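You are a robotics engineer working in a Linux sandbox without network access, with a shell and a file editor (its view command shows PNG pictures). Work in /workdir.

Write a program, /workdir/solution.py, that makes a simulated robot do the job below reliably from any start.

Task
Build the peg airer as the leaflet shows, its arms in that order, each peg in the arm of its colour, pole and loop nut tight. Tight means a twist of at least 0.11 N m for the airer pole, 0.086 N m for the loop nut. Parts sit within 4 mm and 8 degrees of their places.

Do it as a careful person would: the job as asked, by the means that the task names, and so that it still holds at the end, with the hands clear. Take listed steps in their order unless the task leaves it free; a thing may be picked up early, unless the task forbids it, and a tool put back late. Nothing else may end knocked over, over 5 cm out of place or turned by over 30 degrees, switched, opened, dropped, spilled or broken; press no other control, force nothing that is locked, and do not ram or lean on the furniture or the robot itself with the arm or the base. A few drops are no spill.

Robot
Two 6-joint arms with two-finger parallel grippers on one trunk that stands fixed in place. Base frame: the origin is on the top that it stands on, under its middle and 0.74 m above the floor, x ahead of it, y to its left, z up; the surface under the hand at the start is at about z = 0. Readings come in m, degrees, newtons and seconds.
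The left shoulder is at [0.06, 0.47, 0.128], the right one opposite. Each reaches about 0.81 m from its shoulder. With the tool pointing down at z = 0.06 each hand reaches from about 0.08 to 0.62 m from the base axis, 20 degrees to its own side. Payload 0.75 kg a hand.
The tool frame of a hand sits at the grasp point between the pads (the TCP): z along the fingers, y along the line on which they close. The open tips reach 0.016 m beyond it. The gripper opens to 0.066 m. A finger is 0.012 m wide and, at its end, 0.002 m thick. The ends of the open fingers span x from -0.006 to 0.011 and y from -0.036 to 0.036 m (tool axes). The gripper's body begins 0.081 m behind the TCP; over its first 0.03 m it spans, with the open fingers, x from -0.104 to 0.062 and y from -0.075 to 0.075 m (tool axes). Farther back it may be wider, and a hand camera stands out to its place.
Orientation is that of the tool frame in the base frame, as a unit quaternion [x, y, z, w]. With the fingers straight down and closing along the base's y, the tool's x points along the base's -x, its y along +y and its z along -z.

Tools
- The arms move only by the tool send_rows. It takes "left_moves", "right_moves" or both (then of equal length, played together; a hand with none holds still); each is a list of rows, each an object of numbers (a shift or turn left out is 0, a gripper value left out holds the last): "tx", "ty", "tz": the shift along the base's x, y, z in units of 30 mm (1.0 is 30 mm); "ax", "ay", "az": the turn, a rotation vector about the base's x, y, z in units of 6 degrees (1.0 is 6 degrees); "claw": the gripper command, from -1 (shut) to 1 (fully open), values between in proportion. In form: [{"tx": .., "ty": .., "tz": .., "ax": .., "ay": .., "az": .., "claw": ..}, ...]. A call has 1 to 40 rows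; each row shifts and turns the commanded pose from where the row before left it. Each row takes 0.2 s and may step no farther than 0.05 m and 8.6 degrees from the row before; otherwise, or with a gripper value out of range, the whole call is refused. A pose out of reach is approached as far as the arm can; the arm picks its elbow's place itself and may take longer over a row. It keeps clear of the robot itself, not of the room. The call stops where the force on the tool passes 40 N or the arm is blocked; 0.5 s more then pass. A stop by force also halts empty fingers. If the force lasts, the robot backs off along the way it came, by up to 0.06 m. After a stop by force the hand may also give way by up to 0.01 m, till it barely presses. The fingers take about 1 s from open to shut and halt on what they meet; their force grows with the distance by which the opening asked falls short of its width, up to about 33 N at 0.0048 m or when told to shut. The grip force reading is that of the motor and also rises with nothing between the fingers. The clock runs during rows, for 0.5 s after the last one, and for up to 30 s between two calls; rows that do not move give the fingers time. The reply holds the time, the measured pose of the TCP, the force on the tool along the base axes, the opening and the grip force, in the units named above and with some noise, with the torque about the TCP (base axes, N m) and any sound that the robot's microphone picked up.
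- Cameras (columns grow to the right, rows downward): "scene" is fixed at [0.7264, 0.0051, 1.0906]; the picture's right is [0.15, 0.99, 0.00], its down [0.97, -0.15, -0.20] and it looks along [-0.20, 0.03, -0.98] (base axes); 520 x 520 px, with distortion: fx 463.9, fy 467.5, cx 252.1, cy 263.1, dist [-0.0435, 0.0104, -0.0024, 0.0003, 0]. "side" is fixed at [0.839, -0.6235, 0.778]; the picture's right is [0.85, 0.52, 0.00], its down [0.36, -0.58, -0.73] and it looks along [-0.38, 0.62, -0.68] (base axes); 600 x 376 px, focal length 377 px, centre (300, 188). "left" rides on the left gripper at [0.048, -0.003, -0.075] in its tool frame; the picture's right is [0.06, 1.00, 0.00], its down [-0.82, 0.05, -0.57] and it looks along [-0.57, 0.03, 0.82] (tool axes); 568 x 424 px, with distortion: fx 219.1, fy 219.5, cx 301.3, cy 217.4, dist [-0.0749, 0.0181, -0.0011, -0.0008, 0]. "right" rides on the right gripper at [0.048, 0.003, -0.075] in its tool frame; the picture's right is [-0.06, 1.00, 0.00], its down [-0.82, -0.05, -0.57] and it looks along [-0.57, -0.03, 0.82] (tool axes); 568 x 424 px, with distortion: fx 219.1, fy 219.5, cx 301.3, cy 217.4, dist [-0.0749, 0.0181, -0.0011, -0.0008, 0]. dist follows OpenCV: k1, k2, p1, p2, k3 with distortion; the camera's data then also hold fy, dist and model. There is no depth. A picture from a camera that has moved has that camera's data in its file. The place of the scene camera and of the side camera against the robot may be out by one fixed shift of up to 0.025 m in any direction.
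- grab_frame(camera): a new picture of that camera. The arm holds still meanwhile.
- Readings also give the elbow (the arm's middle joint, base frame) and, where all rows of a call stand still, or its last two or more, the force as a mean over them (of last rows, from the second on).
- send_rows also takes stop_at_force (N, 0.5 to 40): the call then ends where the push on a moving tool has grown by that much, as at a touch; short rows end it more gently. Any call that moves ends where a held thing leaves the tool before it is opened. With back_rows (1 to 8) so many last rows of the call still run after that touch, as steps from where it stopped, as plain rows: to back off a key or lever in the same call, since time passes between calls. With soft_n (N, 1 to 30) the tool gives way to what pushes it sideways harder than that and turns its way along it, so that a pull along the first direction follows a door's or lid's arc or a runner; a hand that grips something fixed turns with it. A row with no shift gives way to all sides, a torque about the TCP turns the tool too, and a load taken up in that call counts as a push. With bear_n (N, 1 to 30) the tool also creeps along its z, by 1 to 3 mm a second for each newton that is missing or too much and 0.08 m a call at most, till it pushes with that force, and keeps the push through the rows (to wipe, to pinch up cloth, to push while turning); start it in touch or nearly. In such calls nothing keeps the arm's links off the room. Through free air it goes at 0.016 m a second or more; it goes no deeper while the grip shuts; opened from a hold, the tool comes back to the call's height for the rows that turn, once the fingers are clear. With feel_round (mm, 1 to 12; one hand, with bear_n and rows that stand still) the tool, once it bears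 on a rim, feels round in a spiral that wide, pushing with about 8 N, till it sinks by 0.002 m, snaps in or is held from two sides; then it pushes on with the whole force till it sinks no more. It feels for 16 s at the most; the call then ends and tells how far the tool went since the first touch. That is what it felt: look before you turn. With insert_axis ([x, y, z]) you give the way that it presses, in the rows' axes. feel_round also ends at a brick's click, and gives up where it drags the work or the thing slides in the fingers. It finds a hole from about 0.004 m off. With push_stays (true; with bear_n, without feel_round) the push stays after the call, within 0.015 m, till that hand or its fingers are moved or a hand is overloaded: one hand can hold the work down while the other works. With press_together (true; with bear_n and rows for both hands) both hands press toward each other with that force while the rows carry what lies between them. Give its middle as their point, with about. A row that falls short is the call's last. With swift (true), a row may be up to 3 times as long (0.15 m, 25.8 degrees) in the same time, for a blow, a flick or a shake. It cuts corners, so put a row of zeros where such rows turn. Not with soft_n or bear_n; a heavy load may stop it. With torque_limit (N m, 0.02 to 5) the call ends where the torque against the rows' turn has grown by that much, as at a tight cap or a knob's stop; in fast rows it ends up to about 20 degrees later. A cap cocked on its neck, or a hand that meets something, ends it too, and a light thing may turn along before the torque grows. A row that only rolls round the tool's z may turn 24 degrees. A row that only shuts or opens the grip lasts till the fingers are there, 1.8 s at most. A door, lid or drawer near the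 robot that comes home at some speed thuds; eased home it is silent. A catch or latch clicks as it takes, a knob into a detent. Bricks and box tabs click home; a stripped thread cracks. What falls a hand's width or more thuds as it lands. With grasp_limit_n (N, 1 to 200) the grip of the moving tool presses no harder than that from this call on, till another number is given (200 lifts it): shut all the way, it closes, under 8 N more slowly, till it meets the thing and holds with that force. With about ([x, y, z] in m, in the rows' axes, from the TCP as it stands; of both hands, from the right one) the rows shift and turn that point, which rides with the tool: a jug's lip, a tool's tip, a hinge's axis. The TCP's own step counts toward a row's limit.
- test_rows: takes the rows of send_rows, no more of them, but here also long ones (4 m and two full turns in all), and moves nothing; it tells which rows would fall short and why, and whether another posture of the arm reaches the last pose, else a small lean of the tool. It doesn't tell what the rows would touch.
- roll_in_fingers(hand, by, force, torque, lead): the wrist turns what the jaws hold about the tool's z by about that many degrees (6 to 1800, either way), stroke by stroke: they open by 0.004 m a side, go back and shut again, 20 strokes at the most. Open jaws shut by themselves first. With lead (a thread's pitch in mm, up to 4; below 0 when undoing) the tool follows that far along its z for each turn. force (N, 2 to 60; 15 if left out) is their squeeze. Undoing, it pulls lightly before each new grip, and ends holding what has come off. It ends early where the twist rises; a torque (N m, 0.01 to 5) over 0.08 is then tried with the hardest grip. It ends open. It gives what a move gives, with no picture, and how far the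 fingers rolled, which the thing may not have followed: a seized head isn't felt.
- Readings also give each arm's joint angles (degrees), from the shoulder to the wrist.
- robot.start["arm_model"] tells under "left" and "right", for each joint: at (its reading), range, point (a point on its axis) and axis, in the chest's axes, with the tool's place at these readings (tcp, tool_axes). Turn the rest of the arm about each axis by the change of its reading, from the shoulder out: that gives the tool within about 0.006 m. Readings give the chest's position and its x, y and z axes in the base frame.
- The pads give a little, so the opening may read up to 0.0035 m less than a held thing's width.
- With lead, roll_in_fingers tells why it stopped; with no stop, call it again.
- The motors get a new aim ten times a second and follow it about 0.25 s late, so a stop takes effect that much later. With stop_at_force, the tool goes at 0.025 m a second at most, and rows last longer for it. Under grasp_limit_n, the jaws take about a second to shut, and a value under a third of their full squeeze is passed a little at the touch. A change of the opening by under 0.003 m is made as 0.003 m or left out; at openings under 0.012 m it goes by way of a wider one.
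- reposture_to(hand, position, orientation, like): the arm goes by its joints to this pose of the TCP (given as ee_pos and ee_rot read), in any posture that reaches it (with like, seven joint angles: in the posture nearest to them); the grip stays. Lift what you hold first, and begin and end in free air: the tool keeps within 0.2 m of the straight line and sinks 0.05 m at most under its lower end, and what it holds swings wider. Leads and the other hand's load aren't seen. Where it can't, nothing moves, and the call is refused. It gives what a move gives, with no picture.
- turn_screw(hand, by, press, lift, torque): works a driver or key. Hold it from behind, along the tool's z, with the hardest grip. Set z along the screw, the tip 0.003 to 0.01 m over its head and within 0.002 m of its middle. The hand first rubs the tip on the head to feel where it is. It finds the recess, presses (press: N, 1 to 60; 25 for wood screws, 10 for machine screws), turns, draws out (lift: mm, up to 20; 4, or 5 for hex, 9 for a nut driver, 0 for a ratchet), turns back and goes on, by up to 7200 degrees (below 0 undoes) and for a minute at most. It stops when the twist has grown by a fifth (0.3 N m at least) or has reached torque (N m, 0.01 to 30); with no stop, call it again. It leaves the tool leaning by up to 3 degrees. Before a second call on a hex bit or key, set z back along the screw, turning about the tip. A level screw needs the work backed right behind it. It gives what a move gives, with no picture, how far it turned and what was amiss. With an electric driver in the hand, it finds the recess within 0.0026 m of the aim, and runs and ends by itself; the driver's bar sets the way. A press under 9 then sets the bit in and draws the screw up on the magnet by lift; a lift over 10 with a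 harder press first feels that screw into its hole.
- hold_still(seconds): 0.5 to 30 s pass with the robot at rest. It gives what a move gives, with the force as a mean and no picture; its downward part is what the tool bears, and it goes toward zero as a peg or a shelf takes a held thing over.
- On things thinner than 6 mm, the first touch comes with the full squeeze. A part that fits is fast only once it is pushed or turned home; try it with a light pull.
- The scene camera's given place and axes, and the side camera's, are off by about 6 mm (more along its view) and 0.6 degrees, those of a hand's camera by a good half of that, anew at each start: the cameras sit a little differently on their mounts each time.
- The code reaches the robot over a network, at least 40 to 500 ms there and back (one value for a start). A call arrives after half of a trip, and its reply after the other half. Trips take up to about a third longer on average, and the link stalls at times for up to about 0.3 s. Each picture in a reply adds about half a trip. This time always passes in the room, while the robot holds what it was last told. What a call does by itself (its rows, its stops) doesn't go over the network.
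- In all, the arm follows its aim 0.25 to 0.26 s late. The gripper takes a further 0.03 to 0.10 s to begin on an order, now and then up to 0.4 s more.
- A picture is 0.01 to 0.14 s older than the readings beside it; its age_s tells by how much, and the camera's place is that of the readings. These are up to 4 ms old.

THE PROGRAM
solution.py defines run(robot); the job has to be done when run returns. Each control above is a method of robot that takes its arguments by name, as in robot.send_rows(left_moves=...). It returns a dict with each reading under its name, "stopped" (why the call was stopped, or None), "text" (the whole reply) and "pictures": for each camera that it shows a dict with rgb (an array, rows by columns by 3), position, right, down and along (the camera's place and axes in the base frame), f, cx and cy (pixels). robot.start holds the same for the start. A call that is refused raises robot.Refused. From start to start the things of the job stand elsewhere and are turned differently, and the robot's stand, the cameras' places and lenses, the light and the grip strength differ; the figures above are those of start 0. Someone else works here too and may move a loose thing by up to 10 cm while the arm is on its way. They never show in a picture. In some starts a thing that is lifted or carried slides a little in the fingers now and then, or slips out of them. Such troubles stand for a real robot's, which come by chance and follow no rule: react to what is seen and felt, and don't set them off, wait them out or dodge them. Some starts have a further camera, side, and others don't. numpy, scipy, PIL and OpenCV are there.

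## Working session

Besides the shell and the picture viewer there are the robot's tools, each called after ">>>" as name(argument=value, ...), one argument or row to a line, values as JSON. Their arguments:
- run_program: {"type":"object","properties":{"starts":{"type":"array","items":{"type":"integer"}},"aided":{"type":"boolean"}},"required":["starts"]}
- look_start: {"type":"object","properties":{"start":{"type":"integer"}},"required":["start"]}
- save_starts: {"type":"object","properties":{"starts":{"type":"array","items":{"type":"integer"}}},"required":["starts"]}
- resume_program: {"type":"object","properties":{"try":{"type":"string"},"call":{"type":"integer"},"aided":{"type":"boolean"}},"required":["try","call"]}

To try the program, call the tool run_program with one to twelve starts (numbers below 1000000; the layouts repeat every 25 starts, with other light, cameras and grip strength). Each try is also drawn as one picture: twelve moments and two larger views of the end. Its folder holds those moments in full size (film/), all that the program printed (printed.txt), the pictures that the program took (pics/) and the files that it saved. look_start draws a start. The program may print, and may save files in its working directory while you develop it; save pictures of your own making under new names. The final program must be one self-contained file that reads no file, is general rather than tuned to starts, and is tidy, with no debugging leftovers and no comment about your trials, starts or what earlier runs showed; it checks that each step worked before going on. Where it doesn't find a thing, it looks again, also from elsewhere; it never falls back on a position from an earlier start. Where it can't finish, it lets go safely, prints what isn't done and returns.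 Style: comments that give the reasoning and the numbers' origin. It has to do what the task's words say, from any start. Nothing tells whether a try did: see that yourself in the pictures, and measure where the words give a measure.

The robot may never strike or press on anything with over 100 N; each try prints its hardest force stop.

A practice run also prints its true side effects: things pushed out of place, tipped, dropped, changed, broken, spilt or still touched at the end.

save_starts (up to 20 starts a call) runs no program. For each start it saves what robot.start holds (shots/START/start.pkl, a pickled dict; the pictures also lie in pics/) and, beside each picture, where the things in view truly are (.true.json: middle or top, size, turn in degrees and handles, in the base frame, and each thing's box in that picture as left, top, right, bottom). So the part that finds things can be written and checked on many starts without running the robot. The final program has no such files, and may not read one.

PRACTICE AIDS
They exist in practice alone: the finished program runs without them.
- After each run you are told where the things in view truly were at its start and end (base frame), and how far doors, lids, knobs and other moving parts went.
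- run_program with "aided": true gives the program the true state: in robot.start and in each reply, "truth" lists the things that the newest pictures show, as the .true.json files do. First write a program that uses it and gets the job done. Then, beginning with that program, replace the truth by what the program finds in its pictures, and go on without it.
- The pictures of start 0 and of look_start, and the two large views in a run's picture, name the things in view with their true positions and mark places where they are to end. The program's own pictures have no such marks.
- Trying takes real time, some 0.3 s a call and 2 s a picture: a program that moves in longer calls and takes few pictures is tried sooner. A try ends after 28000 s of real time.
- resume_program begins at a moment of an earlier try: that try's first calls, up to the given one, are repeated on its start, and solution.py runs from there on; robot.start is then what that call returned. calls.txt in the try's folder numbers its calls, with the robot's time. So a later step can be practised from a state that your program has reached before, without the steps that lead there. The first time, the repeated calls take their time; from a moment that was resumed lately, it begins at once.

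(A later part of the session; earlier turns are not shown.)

```bash
cd /workdir && cat dev/aid.py dev/x.sh dev/off.py dev/ev_find.py dev/ev_fit.py dev/mont.py
```

```text
import pickle
np.set_printoptions(precision=4, suppress=True, linewidth=200)
def note(*a): print(*[np.round(x,2) if isinstance(x,(np.ndarray,float)) else x for x in a])
CAL0={'left':[-6.86,-1.55,0.01,0.17,-0.47,-0.33,0.88,-0.68,1.27,-1.1,0.58,-0.1,1.87,-1.36,-0.08,0.08,0.08],'right':[-2.08,2.07,-0.33,-0.11,-0.23,1.43,0.17,-0.05,-4.28,-0.58,4.66,3.03,0.86,-4.91,-0.03,0.29,0.25]}
def arms(robot,anchor=(1,1)):
    first=robot.hold_still(seconds=0.5); A=[Arm(robot,n,first) for n in ('left','right')]
    for a,k in zip(A,anchor):
        a.cal=np.array(CAL0[a.name])*np.r_[[MM]*3,[DEG]*8,[MM]*3,[DEG]*3]
        if k: a.anchor()
        else: a.aim=a.q-a.sag
    return A
def truth(robot,cam='side',show=()):
    T={t['name']:t for t in robot.grab_frame(camera=cam)['truth']}
    for n in T:
        if any(s in n for s in show): print('  T',n,T[n]['centre'],T[n]['yaw'],T[n]['tilt'],T[n]['foot_top_z'])
    return T
def say(a,tag=''):
    r=a.reply; n=a.name
    note(tag,n[0],r['clock'],a.tool()[:3,3]/MM,'F',r[n+'_ft_force'],r[n+'_moment'],'w',round(a.width*1e3,1),'g',r[n+'_grasp_force'],{k:v for k,v in r.items() if not k.startswith(('left','right','chest','text','pictures','truth','clock','stops so','stopped in')) and v})
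def at(a,p,lean=0,roll=0,heading=None):
    p=np.array(p,float); return frame(p,pointing(bearing(p-a.shoulder) if heading is None else heading,lean,roll))
def goto(a,T): a.swing(a.joints(T))
def lookat(a,target,dist,heading,elev):
    "camera ray to target at elev degrees below horizontal, 15 deg above the camera axis"
    lean=90-elev-25
    R=pointing(heading,lean); d=rz(heading)@np.array([np.cos(elev*DEG),0,-np.sin(elev*DEG)])
    return frame(np.array(target)-d*dist-R@[0.048,0,-0.075],R)
DBG=[]
#!/bin/sh
cd /workdir; cat src/a_core.py dev/aid.py > solution.py; cat >> solution.py
import os; os.environ['OMP_NUM_THREADS']=os.environ['OPENBLAS_NUM_THREADS']='1'
import sys,glob,time,json,itertools; sys.path.insert(0,'/workdir/dev'); os.chdir('/workdir')
for _f in sorted(glob.glob('src/*.py'))+['dev/aid.py']: exec(compile(open(_f).read(),_f,'exec'))
from mont import mont
import tr
SC=np.r_[[MM]*3,[DEG]*8,[MM]*3,[DEG]*3]
def survey_runs(): return sorted([d[5:-8] for d in glob.glob('runs/02[7-9]_*/log.pkl')],key=lambda d:int(d.split('start')[1]))
def load(run):
    S,L=pickle.load(open(f'runs/{run}/log.pkl','rb')); A={n:Arm(None,n,S) for n in ('left','right')}; V=[]; T={t['name']:t for t in S['truth']}
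    rd=lambda f:cv2.imread(f)[:,:,::-1]
    for n in A: View(A[n],dict(S['pictures'][n],rgb=rd(f'runs/{run}/pics/000_{n}.png')))
    F=[f for f in sorted(glob.glob(f'runs/{run}/pics/*.png')) if '000_' not in f.split('/')[-1]]
    for f,(n,r,g) in zip(F,L):
        A[n].read(r); v=View(A[n],dict(g['pictures'][n],rgb=rd(f))); v.truth={t['name']:t for t in g['truth']}; T.update(v.truth); V.append(v)
    return list(A.values()),V,T
def cached(run,redo=False):
    A,V,T=load(run); f=f'cache/{run}.pkl'
    if redo or not os.path.exists(f):
        P=calibrate(A,V); pickle.dump(([a.cal for a in A],P),open(f,'wb'))
    C,P=pickle.load(open(f,'rb'))
    for a,c in zip(A,C): a.cal=c
    for v in V: v.place()
    return A,V,T,P
def pmap(f,X):
    import multiprocessing as mp; cv2.setNumThreads(0)
    with mp.get_context('fork').Pool(2) as p: return p.map(f,X,1)
def bodies_from(T):
    B={}
    for n,t in T.items():
        F=frame(t['centre'][:2]+[t['foot_top_z'][0]],rz(t['yaw'])); k=n.split()[-1]; c=n.split()[0]
        if t['tilt']>5 or k=='leaflet': continue
        if k=='tray': k=n[6:]; c='grey'; F=F@frame(R=rz(-90*(k=='parts tray')))
        if k=='arm': F=F@frame([-.068,0,0])
        if k=='hub': F=F@frame(R=rz(-18))
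        B[n]=Body(k,{'foot':'slate','disc':'slate','hub':'white','nut':'white','pole':'white'}.get(k,c),F)
    return B
def rigid(P,Q):
    "2D rigid transform taking P to Q"
    p,q=P[:,:2].mean(0),Q[:,:2].mean(0); a=np.angle(np.sum(((Q[:,:2]-q)@[1,1j])*np.conj((P[:,:2]-p)@[1,1j]))); R=rz(a/DEG)
    return frame(np.r_[q,0]-R@np.r_[p,0],R)
def overlay(v,B,others=(),k=2,box=None):
    im=cv2.resize(v.rgb[:,:,::-1],None,fx=k,fy=k,interpolation=cv2.INTER_CUBIC)
    for b in B:
        for p in v.project(b.outline(v,others)[0]): cv2.circle(im,tuple(np.round(((p+.5)*k-.5)*16).astype(int).tolist()),14,(0,0,0),-1,cv2.LINE_AA,4)
    if box is not None: im=cv2.getRectSubPix(im,(box[1],box[1]),tuple(((v.project(box[0])+.5)*k).tolist()))
    return im
exec(open('/workdir/dev/off.py').read())
MID={'arm':(.068,0,.016),'peg':(0,0,.038),'foot':(0,0,.016),'hub':(0,0,.0185),'disc':(0,0,.006),'nut':(0,0,.025),'pole':(0,0,.076),'parts tray':(0,0,.037),'arm tray':(0,0,.012)}
def job(run):
    global note
    out=[]; note=lambda *a:out.append(' '.join(str(np.round(x,2)) if not isinstance(x,(str,tuple)) else ''.join(y[0] for y in x) for x in a))
    A,V,T,P=cached(run); G,F=pickle.load(open(f'cache/{run}.fit','rb')); t0=time.time()
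    lf,order=read_leaflet(P,V); W=[lf]; 
    if 'airer leaflet' in T: out.append(str(((apply(inv(G)@lf.T,[0,.153,0])-T['airer leaflet']['centre'])/MM).round()))
    L=[v for v in V if v.arm.name=='left']; R=[v for v in V if v.arm.name=='right']
    todo=[('foot','slate',V,(.25,-.25),(.7,.25)),('parts tray','grey',L,(.25,.05),(.78,.6)),('arm tray','grey',R,(.25,-.65),(.78,0))]+[(k,c,L,None,None) for k,c in (('hub','white'),('pole','white'),('nut','white'),('disc','slate'))]+[('arm',c,R,(.28,-.58),(.7,-.08)) for c in COLOURS]+[('peg',c,L,(.22,0),(.76,.62)) for c in COLOURS]
    ss=[]
    for k,c,vs,lo,hi in todo:
        if lo is None and len(W)<4: continue
        if lo is None: lo,hi=W[2].T[:2,3]-.16,W[2].T[:2,3]+.16
        b=Body(k,c); DBG.clear(); s=find(b,vs,W,lo,hi); ss.append(int(s*100))
        if b.T is None: out.append(f'\n  MISSING {b} {DBG}'); continue
        W.append(b); t=[t for n,t in T.items() if n.endswith(k) and (c not in COLOURS or c in n)][0]
        e=(apply(inv(G)@b.T,MID[k])-t['centre'])/MM; tilt=np.arccos(b.T[2,2])/DEG; dy=wrap(bearing((inv(G)@b.T)[:3,0])-t['yaw']+{'hub':18,'parts tray':90,'arm tray':90}.get(k,0),{'hub':72,'nut':180,'arm':360,'parts tray':360,'arm tray':360}.get(k,1e-9))
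        if norm(e)>2.2 or abs(tilt-t['tilt'])>2.5 or abs(dy)>2 or s<.7: out.append(f'\n  {b} {e.round(1)} tilt {tilt:.0f}/{t["tilt"]} dy {dy:.1f} {DBG}')
    return f'{run[9:]} t{time.time()-t0:.0f} min {min(ss)} '+' '.join(out)
print('\n'.join(pmap(job,survey_runs())))
exec(open('/workdir/dev/off.py').read())
note=lambda *a:None
def job(run):
    A,V,T,P=cached(run,len(sys.argv)>1); B=bodies_from(T); N=[n for n in B if 'tray' not in n]; N.sort(key=lambda n:(B[n].kind=='peg',B[n].kind,n)); mid=lambda b:apply(b.T,[.068*(b.kind=='arm'),0,0]); P0=np.array([mid(B[n]) for n in N]); S=[]; t=time.time()
    for n in N:
        b=B[n]; S.append(fit(b,[v for v in V if norm(v.T[:3,3]-mid(b))<.5],[10,10,5,.01,.01,5],B.values())[0])
    P1=np.array([mid(B[n]) for n in N]); G=rigid(P0,P1); E=(P1-apply(G,P0))/MM
    pickle.dump((G,{n:B[n].T if n in N else G@B[n].T for n in B}),open(f'cache/{run}.fit','wb'))
    return f'{run[9:]:4} xy '+' '.join('%.1f'%e for e in norm(E[:,:2]))+' z '+' '.join('%4.1f'%e for e in E[:,2])+' s '+' '.join('%d'%(s*100) for s in S)+' t%.0f'%(time.time()-t)
print('\n'.join(pmap(job,survey_runs())))
import sys, cv2, numpy as np
def mont(ims, cols, out=None, scale=1.0, labels=None):
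    h=max(i.shape[0] for i in ims); w=max(i.shape[1] for i in ims)
    rows=(len(ims)+cols-1)//cols
    M=np.zeros((rows*h,cols*w,3),np.uint8)
    for k,i in enumerate(ims):
        if i.ndim==2: i=cv2.cvtColor(i,cv2.COLOR_GRAY2BGR)
        M[(k//cols)*h:(k//cols)*h+i.shape[0],(k%cols)*w:(k%cols)*w+i.shape[1]]=i
        if labels: cv2.putText(M,str(labels[k]),((k%cols)*w+3,(k//cols)*h+16),0,0.55,(0,0,255),2)
    if scale!=1: M=cv2.resize(M,None,fx=scale,fy=scale,interpolation=cv2.INTER_AREA if scale<1 else cv2.INTER_CUBIC)
    if out: cv2.imwrite(out,M)
    return M
if __name__=='__main__':
    out=sys.argv[1]; cols=int(sys.argv[2]); sc=float(sys.argv[3])
    mont([cv2.imread(f) for f in sys.argv[4:]],cols,out,sc,[f.split('/')[-1][:-4] for f in sys.argv[4:]])
```

View /workdir/start0/pics/000_side.png

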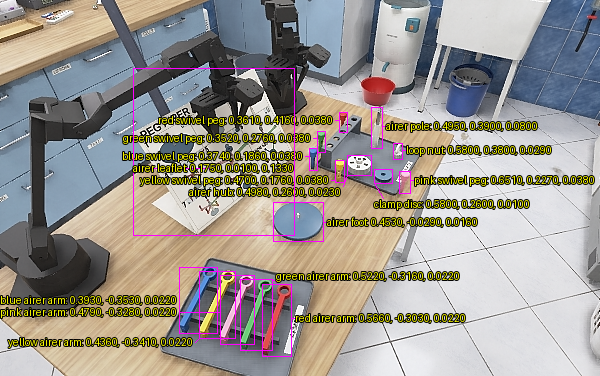

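View /workdir/start0/pics/000_scene.png

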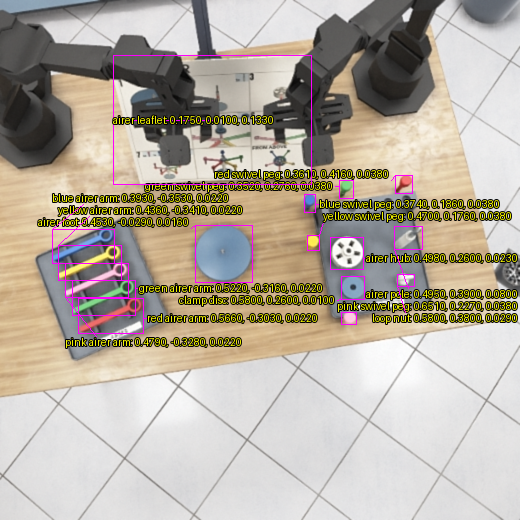

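```bash
cd /workdir && cat solution.py | tail -40; ls runs/026_start0 runs/028_start124 v | head -100; cat shots/0/pics/000_scene.true.json | head -80
```

```text
import pickle
np.set_printoptions(precision=4, suppress=True, linewidth=200)
def note(*a): print(*[np.round(x,2) if isinstance(x,(np.ndarray,float)) else x for x in a])
CAL0={'left':[-6.86,-1.55,0.01,0.17,-0.47,-0.33,0.88,-0.68,1.27,-1.1,0.58,-0.1,1.87,-1.36,-0.08,0.08,0.08],'right':[-2.08,2.07,-0.33,-0.11,-0.23,1.43,0.17,-0.05,-4.28,-0.58,4.66,3.03,0.86,-4.91,-0.03,0.29,0.25]}
def arms(robot,anchor=(1,1)):
    first=robot.hold_still(seconds=0.5); A=[Arm(robot,n,first) for n in ('left','right')]
    for a,k in zip(A,anchor):
        a.cal=np.array(CAL0[a.name])*np.r_[[MM]*3,[DEG]*8,[MM]*3,[DEG]*3]
        if k: a.anchor()
        else: a.aim=a.q-a.sag
    return A
def truth(robot,cam='side',show=()):
    T={t['name']:t for t in robot.grab_frame(camera=cam)['truth']}
    for n in T:
        if any(s in n for s in show): print('  T',n,T[n]['centre'],T[n]['yaw'],T[n]['tilt'],T[n]['foot_top_z'])
    return T
def say(a,tag=''):
    r=a.reply; n=a.name
    note(tag,n[0],r['clock'],a.tool()[:3,3]/MM,'F',r[n+'_ft_force'],r[n+'_moment'],'w',round(a.width*1e3,1),'g',r[n+'_grasp_force'],{k:v for k,v in r.items() if not k.startswith(('left','right','chest','text','pictures','truth','clock','stops so','stopped in')) and v})
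def at(a,p,lean=0,roll=0,heading=None):
    p=np.array(p,float); return frame(p,pointing(bearing(p-a.shoulder) if heading is None else heading,lean,roll))
def goto(a,T): a.swing(a.joints(T))
def lookat(a,target,dist,heading,elev):
    "camera ray to target at elev degrees below horizontal, 15 deg above the camera axis"
    lean=90-elev-25
    R=pointing(heading,lean); d=rz(heading)@np.array([np.cos(elev*DEG),0,-np.sin(elev*DEG)])
    return frame(np.array(target)-d*dist-R@[0.048,0,-0.075],R)
SURVEY=[[0,-25,110,0,85,0],[-5,15,72,-25,100,-60],[-12,18,58,0,100,-130],[-10,25,55,35,110,35],[-30,25,55,15,110,85],[-45,15,68,-15,75,40],[-45,15,65,15,70,130],[-45,10,55,-5,95,140],[-28,12,70,10,70,150],[-8,10,75,0,85,160],[-30,5,78,-10,102,110],[-20,-35,125,25,72,70]]
def run(robot):
    A=[Arm(robot,n,robot.start) for n in ('right','left')]; LOG=[]
    strip=lambda r:{**r,'pictures':{c:{k:v for k,v in p.items() if k!='rgb'} for c,p in r['pictures'].items()}}
    for a in A:
        a.anchor(); a.swing(np.array([0,-25,110,0,85,0.]))
    for a in A:
        m=np.array([-a.sign,1,1,-a.sign,1,-a.sign])
        for k,q in enumerate(SURVEY):
            if k: a.swing(q*m,5)
            g=robot.grab_frame(camera=a.name); LOG.append((a.name,a.reply,strip(g)))
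    pickle.dump((strip(robot.start),LOG),open('log.pkl','wb')); print(a.reply['clock'])
runs/026_start0:
calls.txt
film
film.png
pics
printed.txt
solution.py

runs/028_start124:
calls.txt
film
film.png
log.pkl
pics
printed.txt
solution.py

v:
a.png
b.png
l0.png
l25.png
l50.png
left.png
right.png
scenes.png
side0.png
{"time_s": 0.0, "things": [{"name": "airer foot", "centre": [0.453, -0.029, 0.016], "size": [0.136, 0.136, 0.032], "yaw": 98.0, "tilt": 0, "foot_top_z": [0.0, 0.032], "box": [195, 225, 252, 282]}, {"name": "airer hub", "centre": [0.498, 0.26, 0.023], "size": [0.071, 0.072, 0.037], "yaw": 90.0, "tilt": 0, "foot_top_z": [0.004, 0.041], "box": [330, 237, 363, 269]}, {"name": "red airer arm", "centre": [0.566, -0.303, 0.022], "size": [0.149, 0.029, 0.032], "yaw": 106.0, "tilt": 0, "foot_top_z": [0.006, 0.038], "box": [78, 298, 143, 333]}, {"name": "red swivel peg", "centre": [0.361, 0.416, 0.038], "size": [0.026, 0.026, 0.076], "yaw": 125.0, "tilt": 0, "foot_top_z": [0.0, 0.076], "box": [395, 175, 412, 193]}, {"name": "yellow airer arm", "centre": [0.436, -0.341, 0.022], "size": [0.149, 0.029, 0.032], "yaw": 106.0, "tilt": 0, "foot_top_z": [0.006, 0.038], "box": [58, 245, 121, 280]}, {"name": "yellow swivel peg", "centre": [0.47, 0.176, 0.038], "size": [0.026, 0.026, 0.076], "yaw": -161.0, "tilt": 0, "foot_top_z": [0.0, 0.076], "box": [307, 235, 319, 250]}, {"name": "green airer arm", "centre": [0.522, -0.316, 0.022], "size": [0.149, 0.029, 0.032], "yaw": 106.0, "tilt": 0, "foot_top_z": [0.006, 0.038], "box": [72, 280, 135, 315]}, {"name": "green swivel peg", "centre": [0.352, 0.276, 0.038], "size": [0.026, 0.026, 0.076], "yaw": -100.0, "tilt": 0, "foot_top_z": [0.0, 0.076], "box": [339, 180, 353, 198]}, {"name": "blue airer arm", "centre": [0.393, -0.353, 0.022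], "size": [0.149, 0.029, 0.032], "yaw": 106.0, "tilt": 0, "foot_top_z": [0.006, 0.038], "box": [52, 229, 114, 263]}, {"name": "blue swivel peg", "centre": [0.374, 0.186, 0.038], "size": [0.026, 0.026, 0.076], "yaw": 95.0, "tilt": 0, "foot_top_z": [0.0, 0.076], "box": [304, 194, 315, 212]}, {"name": "pink airer arm", "centre": [0.479, -0.328, 0.022], "size": [0.149, 0.029, 0.032], "yaw": 106.0, "tilt": 0, "foot_top_z": [0.006, 0.038], "box": [65, 263, 128, 297]}, {"name": "pink swivel peg", "centre": [0.651, 0.227, 0.038], "size": [0.026, 0.026, 0.076], "yaw": 109.0, "tilt": 0, "foot_top_z": [0.0, 0.076], "box": [341, 312, 356, 324]}, {"name": "clamp disc", "centre": [0.58, 0.26, 0.01], "size": [0.054, 0.051, 0.012], "yaw": 90.0, "tilt": 0, "foot_top_z": [0.004, 0.016], "box": [341, 276, 364, 299]}, {"name": "airer pole", "centre": [0.495, 0.39, 0.08], "size": [0.022, 0.022, 0.152], "yaw": 90.0, "tilt": 0, "foot_top_z": [0.004, 0.156], "box": [394, 226, 422, 249]}, {"name": "loop nut", "centre": [0.58, 0.38, 0.029], "size": [0.039, 0.026, 0.05], "yaw": 90.0, "tilt": 0, "foot_top_z": [0.004, 0.054], "box": [397, 274, 414, 286]}, {"name": "airer leaflet", "centre": [0.175, 0.01, 0.133], "size": [0.42, 0.193, 0.265], "yaw": 84.0, "tilt": 0, "foot_top_z": [0.0, 0.265], "box": [113, 55, 311, 184]}]}
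```

View /workdir/v/l0.png

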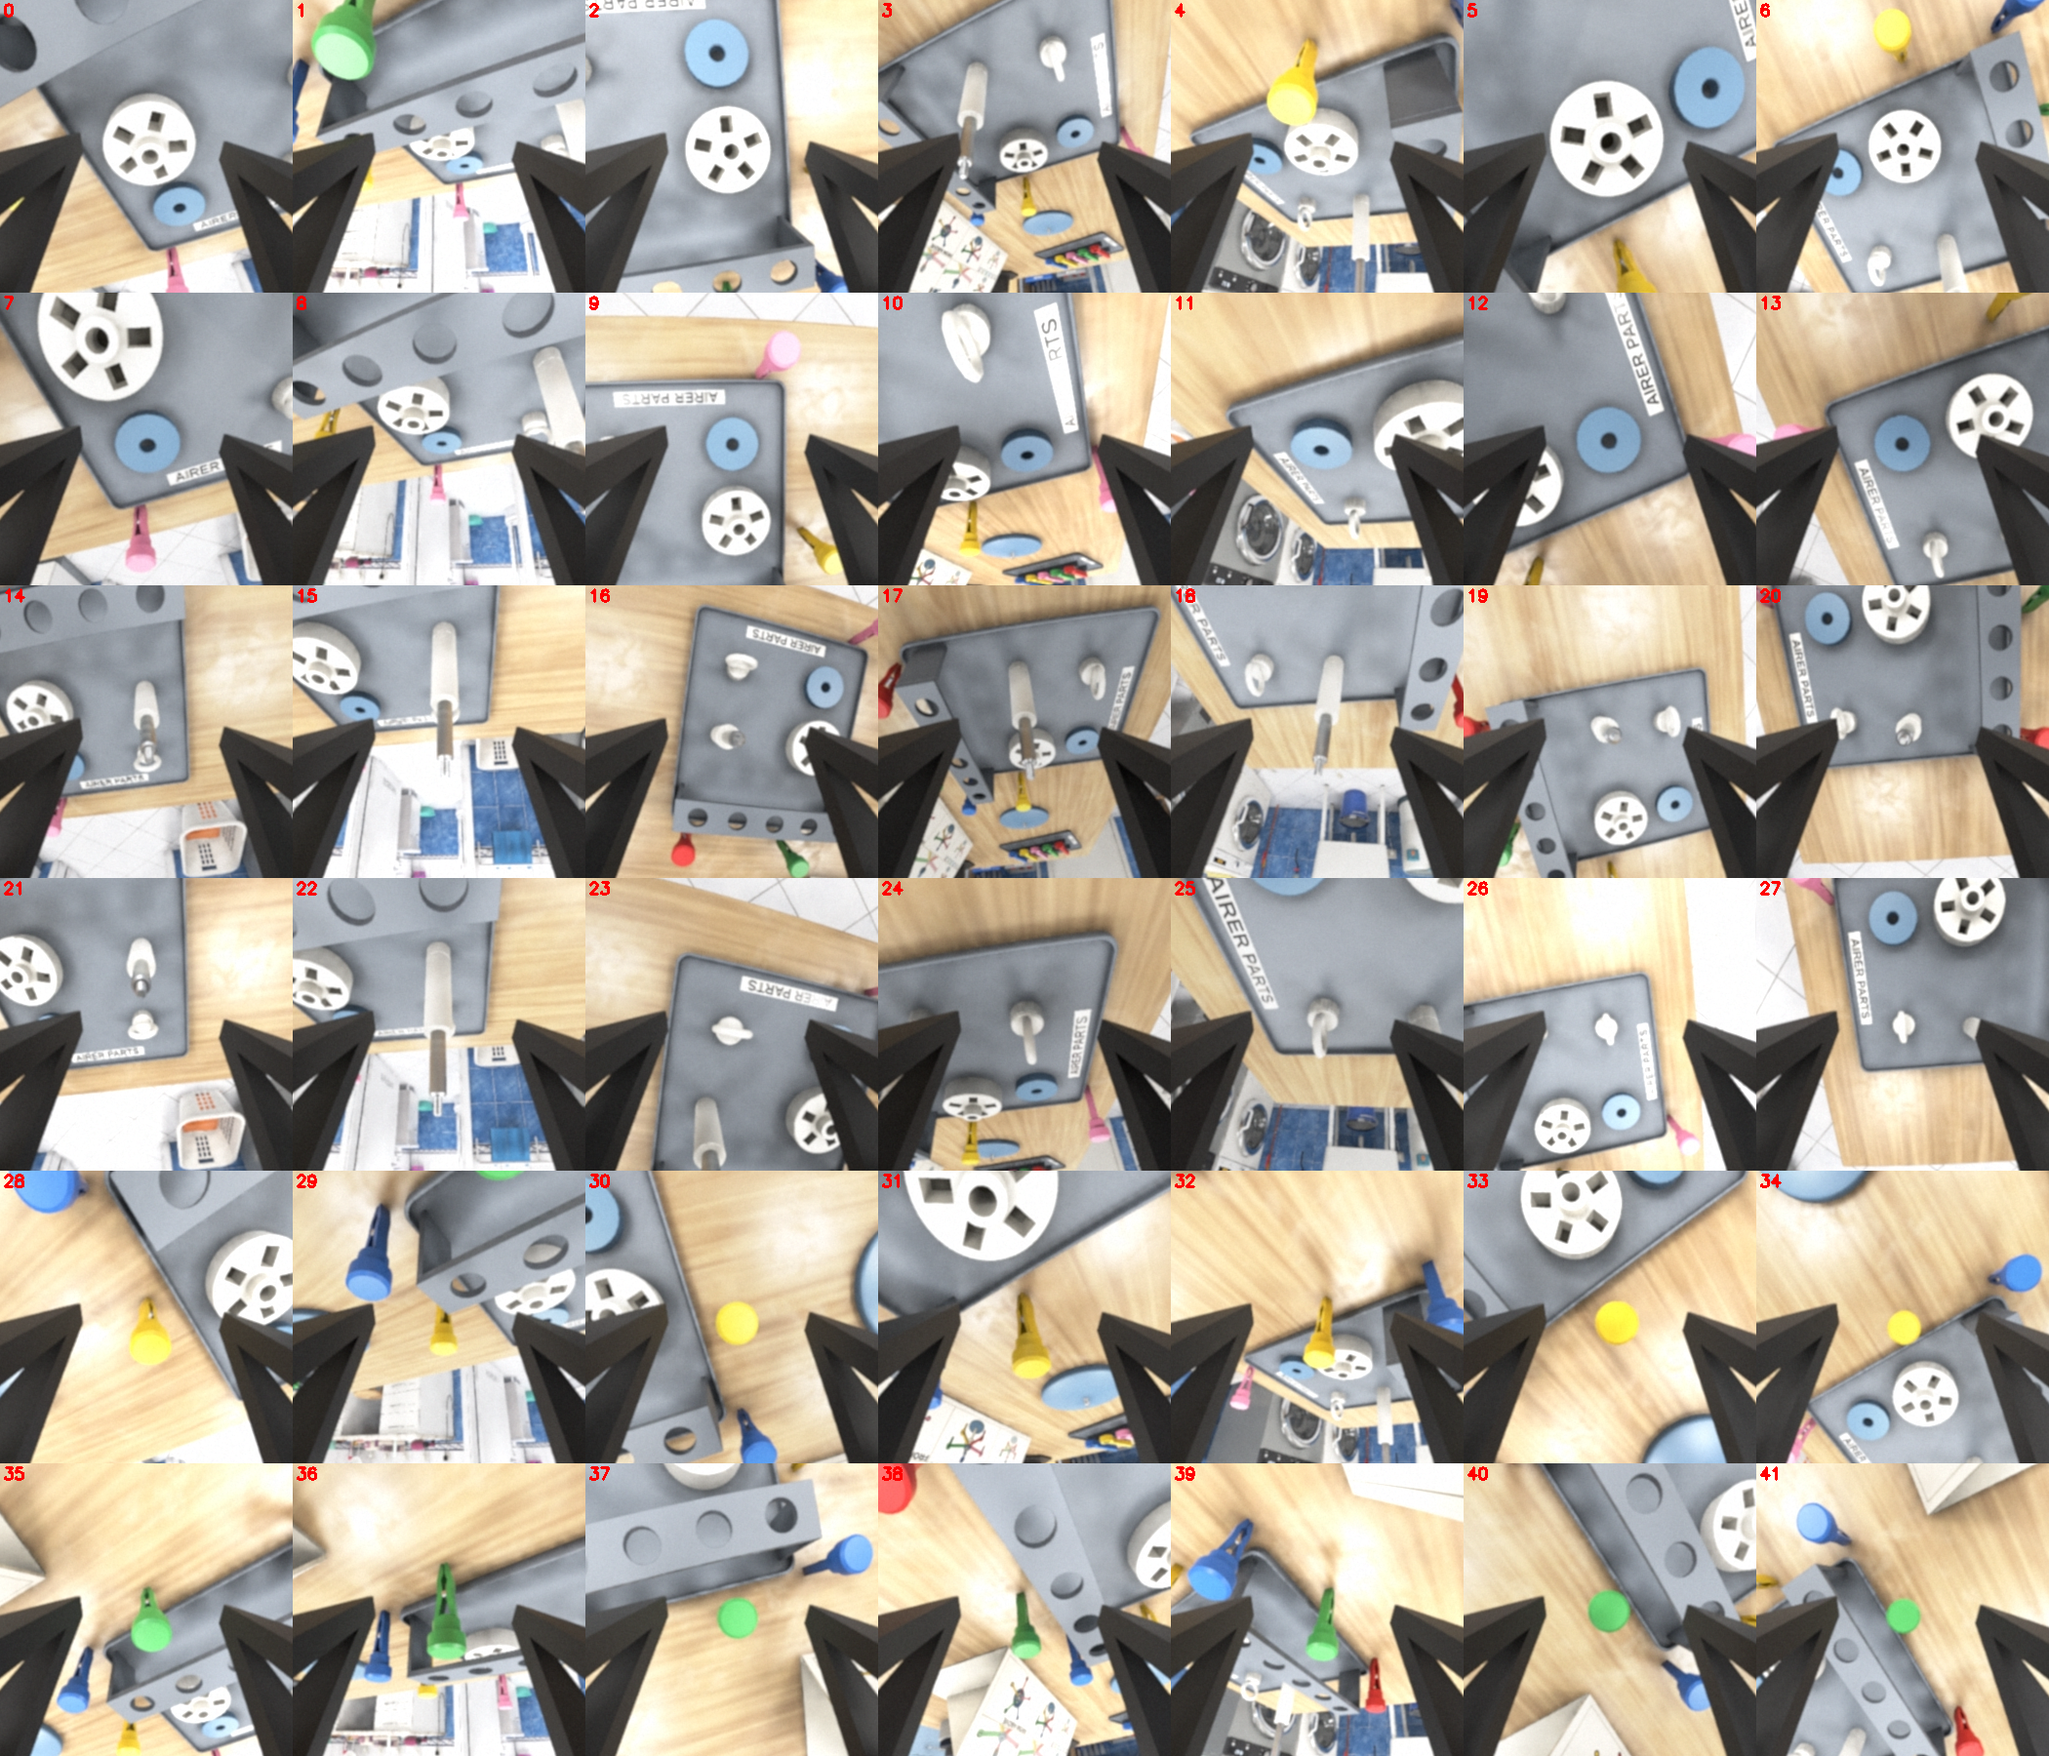

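```bash
cd /workdir && for r in 018 019 020 021 022 023 024 025 026; do echo "== $r"; sed -n '/^def run/,$p' runs/${r}_start0/solution.py | head -40; done
```

```text
== 018
def run(robot):
    L,R=arms(robot,(0,0)); L.way[1]=-1; E5=np.eye(6)[5]
    for k in range(8): L.sink(0.003); say(L,'down')
    truth(robot,'right',['pole']); LOG=[]
    def turn(d,n):
        for k in range(n):
            L.steer([L.aim+E5*d],0); m=L.reply['left_moment'][2]; LOG.append((L.q[5],L.aim[5],m,*L.tool()[:3,3],L.width))
            ex={k:v for k,v in L.reply.items() if not k.startswith(('left','right','chest','text','pictures','truth','clock')) and v}
            if ex: print(len(LOG),ex)
    turn(16,10); truth(robot,'right',['pole'])
    for s in range(2):
        L.jaws(0.036); L.sink(-0.001); L.steer([L.aim-E5*160,L.aim-E5*320]); L.settle(at(L,[0.363,0.0545,0.112]),height=3*MM); L.jaws(0)
        for j in range(4): turn(8,10); truth(robot,'right',['pole','foot'])
    pickle.dump(LOG,open('log.pkl','wb'))
== 019
def run(robot):
    L,R=arms(robot,(1,0)); E5=np.eye(6)[5]; say(L)
    L.settle(at(L,[0.363,0.054,0.125]),(0,0,0.088),height=3*MM)
    for k in range(5): L.sink(0.004); say(L,'down')
    truth(robot,'right',['pole']); LOG=[]
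    def turn(d,n):
        for k in range(n):
            L.steer([L.aim+E5*d],0); m=L.reply['left_moment'][2]; LOG.append((L.q[5],L.aim[5],m,*L.tool()[:3,3],L.width))
            ex={k:v for k,v in L.reply.items() if not k.startswith(('left','right','chest','text','pictures','truth','clock')) and v}
            if ex: print(len(LOG),ex)
    turn(16,10); truth(robot,'right',['pole'])
    for s in range(4):
        L.jaws(0.036)
        if s==0: L.sink(-0.008); L.anchor()
        L.steer([L.aim-E5*160,L.aim-E5*320]); L.settle(at(L,[0.363,0.054,0.112]),height=3*MM); L.jaws(0)
        for j in range(2): turn(16,10); truth(robot,'right',['pole','foot'])
    pickle.dump(LOG,open('log.pkl','wb'))
== 020
def run(robot):
    L,R=arms(robot,(0,1)); L.jaws(0.05); L.anchor(); L.line(shifted(L.tool(),[0,0,0.095]),0.015)
    t=truth(robot,'side',['hub']); H=t['airer hub']['centre']; F=t['airer pole']['centre']
    T=at(L,[H[0],H[1],0.046]); goto(L,shifted(T,[0,0,0.16])); L.line(T,0.015); L.settle(T); L.jaws(0); say(L,'hub')
    L.sink(-0.02,3); L.line(shifted(T,[0,0,0.18]),0.02)
    U=at(L,[F[0],F[1],0.172+0.042+0.004]); goto(L,shifted(U,[0,0,0.008])); L.settle(U,(0,0,0.042),height=3*MM); truth(robot,'left',['hub'])
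    for k in range(1,8):
        V=shifted(U,[0,0,-0.010*k]); L.line(V,0.005,learn=0); say(L,'down')
    truth(robot,'left',['hub']); 
    L.jaws(0.045); L.line(shifted(U,[0,0,0.0])); goto(L,at(L,[0.36,0.25,0.25])); t=truth(robot,'side',['hub','foot','red airer'])
    a=t['red airer arm']; A=frame(a['centre'][:2]+[0.006],rz(a['yaw']))@frame([-0.068,0,0])
    G=frame([0.003,0,0.037],pointing(180,18,180)); T=A@G; R.jaws(0.03)
    goto(R,at(R,[0.42,-0.25,0.2]));goto(R,shifted(T,[0,0,0.08])); truth(robot,'right'); R.line(T,0.01); R.settle(T); truth(robot,'right'); R.jaws(0); say(R,'arm')
    R.sink(-0.02,3); R.line(shifted(T,[0,0,0.16]),0.02); truth(robot,'right',['red airer']); say(R); print(R.q)
== 021
def run(robot):
    L,R=arms(robot,(1,1))
    G=frame([0.003,0,0.0338],pointing(180,18,180))
    A=frame([0.366,0.055,0.134+0.004],rz(262))@frame([0.0225,0,0]); T=A@G
    q=R.joints(shifted(T,[0,0,0.03])); print(q)
    R.swing(np.r_[25,15,70,0,80,-98]); R.swing(np.r_[25,15,70,0,80,q[5]]); R.swing(q); R.line(T); R.settle(T,inv(G)[:3,3]); truth(robot,'right',['red airer','hub'])
    for d,h,e in ((0.2,-60,25),(0.17,-40,10)):
        V=lookat(L,A[:3,3],d,h,e); print(L.joints(V)); goto(L,V); truth(robot,'left')
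    truth(robot,'side')
== 022
def run(robot):
    L,R=arms(robot,(0,1))
    G=frame([0.003,0,0.0338],pointing(180,18,180)); pt=inv(G)[:3,3]
    A0=frame([0.366,0.055,0.134],rz(263))@frame([0.0225,0,0])
    for dx,dy in ((0,0),(-0.7,0),(0.7,0),(0,.7),(0,-.7),(-1.5,0),(1.5,0),(0,1.5),(0,-1.5),(0,0)):
        T=A0@frame([dx*MM,dy*MM,0.004])@G
        R.settle(T,pt,0.5*MM,2.5*MM); S=[]
        for k in range(6):
            R.sink(0.0025); S.append(apply(inv(A0)@R.tool(),pt)/MM)
        note(dx,dy,*S,R.reply['right_ft_force']); truth(robot,'right',['red airer','hub'])
        for k in range(8):
            z=apply(inv(A0)@R.tool(),pt)[2]
            if z>0.002: break
            R.sink(z-0.005,2)
== 023
def run(robot):
    L,R=arms(robot,(1,1)); goto(L,at(L,[0.36,0.3,0.27]))
    G=frame([0.003,0,0.0338],pointing(180,18,180)); pt=inv(G)[:3,3]
    for i,c in enumerate(('red','yellow','green','blue','pink')):
        if i:
            R.swing(np.r_[25,15,70,0,80,R.q[5]]); R.swing(np.r_[20,15,70,0,80,-98])
            a=truth(robot,'side',['hub'])[c+' airer arm']; A=frame(a['centre'][:2]+[0.006],rz(a['yaw']))@frame([-0.068,0,0]); T=A@G; R.jaws(0.03)
            goto(R,shifted(T,[0,0,0.06])); R.line(shifted(T,[0,0,0.002]),0.01); R.settle(T); pt=inv(R.tool())[:3]@A[:,3]; pt[1]=0; R.jaws(0)
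            R.sink(-0.02,3); R.line(shifted(T,[0,0,0.13]),0.02)
        h=truth(robot,'side')['airer hub']; psi=270+wrap(h['yaw']-18-270,72); H=frame(h['centre'][:2]+[0.134],rz(psi))
        A=H@frame([0.0228,0,0.004]); T=A@G; T=shifted(T,A[:3,3]-apply(T,pt))
        if i:
            q=R.joints(shifted(T,[0,0,0.03])); R.swing(np.r_[25,15,70,0,80,-98]); R.swing(np.r_[25,15,70,0,80,q[5]],4); R.swing(q); R.line(T)
        R.settle(T,pt,0.6*MM,2.5*MM)
        R.seat(pt,A[:3,3],0.134,0.114); R.jaws(0.03); truth(robot,'right',[c+' airer','hub'])
        if i<4:
            R.sink(-0.003); R.anchor()
            fork=lambda a,z=0.012:frame(apply(H,rz(a)@[0.085,0,z]),pointing(psi+180+a*0.15,18,180))
            R.line(fork(0,0.017)); R.jaws(0.06); R.follow([R.joints(fork(a)) for a in np.linspace(0,-72-12,24)]); R.line(fork(-80,0.06))
        else: R.sink(-0.03,3)
    R.swing(np.r_[25,15,70,0,80,R.q[5]]); truth(robot,'side',['airer'])
== 024
def run(robot):
    L,R=arms(robot,(1,1)); goto(L,at(L,[0.36,0.3,0.27]))
    G=frame([0.003,0,0.0338],pointing(180,18,180)); pt=inv(G)[:3,3]
    for i,c in enumerate(('red','yellow','green','blue','pink')):
        if i:
            R.swing(np.r_[25,15,70,0,80,R.q[5]]); R.swing(np.r_[20,15,70,0,80,-98])
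            a=truth(robot,'side',['hub'])[c+' airer arm']; A=frame(a['centre'][:2]+[0.006],rz(a['yaw']))@frame([-0.068,0,0]); T=A@G; R.jaws(0.03)
            goto(R,shifted(T,[0,0,0.06])); R.line(shifted(T,[0,0,0.002]),0.01); R.settle(T); pt=inv(R.tool())[:3]@A[:,3]; pt[1]=0; R.jaws(0)
            R.sink(-0.02,3); R.line(shifted(T,[0,0,0.13]),0.02)
        h=truth(robot,'side')['airer hub']; psi=270+wrap(h['yaw']-18-270,72); H=frame(h['centre'][:2]+[0.134],rz(psi))
        A=H@frame([0.0228,0,0.004]); T=A@G; T=shifted(T,A[:3,3]-apply(T,pt))
        if i:
            q=R.joints(shifted(T,[0,0,0.03])); R.swing(np.r_[25,15,70,0,80,-98]); R.swing(np.r_[25,15,70,0,80,q[5]],4); R.swing(q); R.line(T)
        R.settle(T,pt,0.6*MM,2.5*MM)
        R.seat(pt,A[:3,3],0.134,0.116); R.jaws(0.03); truth(robot,'right',[c+' airer','hub'])
        if i<4:
            R.sink(-0.025,3); R.jaws(0)
            fork=lambda a,z=0.008:at(R,apply(H,rz(a)@[0.1,0,z]),15,120)
            goto(R,fork(16,0.045)); R.line(fork(16)); R.follow([R.joints(fork(a)) for a in np.linspace(16,-72+8,24)]); R.line(fork(-58)); R.line(fork(-58,0.06))
        else: R.sink(-0.03,3)
    R.swing(np.r_[25,15,70,0,80,R.q[5]]); truth(robot,'side',['airer'])
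== 025
def run(robot):
    L,R=arms(robot,(1,1)); E5=np.eye(6)[5]; L.jaws(1)
    t=truth(robot,'side'); D=t['clamp disc']['centre']; F=t['airer pole']['centre']; N=t['loop nut']
    T=at(L,[D[0],D[1],0.023]); goto(L,at(L,[0.5,0.3,0.2])); goto(L,shifted(T,[0,0,0.09])); truth(robot,'left'); L.line(T,0.01); L.settle(T); pt=inv(L.tool())[:3]@[D[0],D[1],0.004,1]; pt[1]=0
    L.jaws(0); say(L,'disc'); L.sink(-0.03,3); goto(L,at(L,[0.5,0.3,0.2])); truth(robot,'left',['disc'])
    U=at(L,[F[0],F[1],0.2]); U=shifted(U,[F[0],F[1],0.177]-apply(U,pt)); goto(L,shifted(U,[0,0,0.02])); L.line(U); L.settle(U,pt,height=3*MM); truth(robot,'left',['disc'])
    L.seat(pt,F,0.160,0.149); L.jaws(1); L.sink(-0.03,3); goto(L,at(L,[0.37,0.08,0.22])); truth(robot,'left',['disc'])
    D=N['centre']; T=at(L,[D[0],D[1],0.023],heading=-90); goto(L,at(L,[0.5,0.36,0.2])); goto(L,shifted(T,[0,0,0.09])); L.jaws(0.05); truth(robot,'left'); L.line(T,0.01); L.settle(T); pt=inv(L.tool())[:3]@[D[0],D[1],0.004,1]; pt[1]=0
    L.jaws(0); say(L,'nut'); L.sink(-0.03,3); goto(L,at(L,[0.5,0.36,0.2])); truth(robot,'left',['nut'])
    U=at(L,[F[0],F[1],0.2],roll=-90); U=shifted(U,[F[0],F[1],0.177]-apply(U,pt)); goto(L,shifted(U,[0,0,0.02])); L.line(U); L.settle(U,pt,height=3*MM); truth(robot,'left',['nut'])
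    L.seat(pt,F,0.172,0.164); truth(robot,'left',['nut','disc']); LOG=[]
    def turn(d,n):
        for k in range(n):
            L.steer([L.aim+E5*d],0); m=L.reply['left_moment'][2]; LOG.append((L.q[5],L.aim[5],m,*L.tool()[:3,3],L.width))
            ex={k:v for k,v in L.reply.items() if not k.startswith(('left','right','chest','text','pictures','truth','clock')) and v}
            if ex: print(len(LOG),ex)
            if m>0.25: return True
    for s in range(9):
        L.sink(0.003)
        done=turn(15,12); truth(robot,'side',['nut','disc','hub','foot'])
        if done: break
        L.jaws(0.05); L.sink(-0.003); L.steer([L.aim-E5*90,L.aim-E5*180]); L.settle(at(L,[F[0],F[1],0.182]),height=2*MM); L.jaws(0)
    pickle.dump(LOG,open('log.pkl','wb'))
== 026
def run(robot):
    L,R=arms(robot,(0,1)); E5=np.eye(6)[5]; L.jaws(0.05); L.anchor()
    t=truth(robot,'side',['airer','nut','disc']);  F=t['airer pole']['centre']; LOG=[]
    L.settle(at(L,[F[0],F[1],0.181]),height=2*MM); L.jaws(0)
    def turn(d,n):
        for k in range(n):
            L.steer([L.aim+E5*d],0); m=L.reply['left_moment'][2]; LOG.append(m)
            ex={k:v for k,v in L.reply.items() if not k.startswith(('left','right','chest','text','pictures','truth','clock')) and v}
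            if ex: print(len(LOG),ex)
    for s in range(5):
        L.sink(0.002)
        turn(10,18); truth(robot,'side',['nut','disc','hub','foot']); print(LOG[-18:])
        L.jaws(0.05); L.sink(-0.003); L.steer([L.aim-E5*90,L.aim-E5*180])
        if sum(np.array(LOG)>0.2)>8: break
        L.settle(at(L,[F[0],F[1],0.181]),height=2.5*MM); L.jaws(0)
    L.jaws(0.05); L.sink(-0.06,5); goto(L,at(L,[0.36,0.2,0.26])); L.jaws(0)
    t=truth(robot,'side',['hub']); psi=t['red airer arm']['yaw']; H=frame([F[0],F[1],0.134],rz(psi))
    fork=lambda a,z=0.008:at(L,apply(H,rz(a)@[0.12,0,z]),0,0)
    goto(L,fork(16,0.1)); L.line(fork(16))
    for k in range(4):
        L.follow([L.joints(fork(a)) for a in np.linspace(16-12*k,4-12*k,6)]); say(L); truth(robot,'side',['nut','disc','hub','foot','pole'])
    L.line(fork(-25)); L.line(fork(-25,0.1))
```

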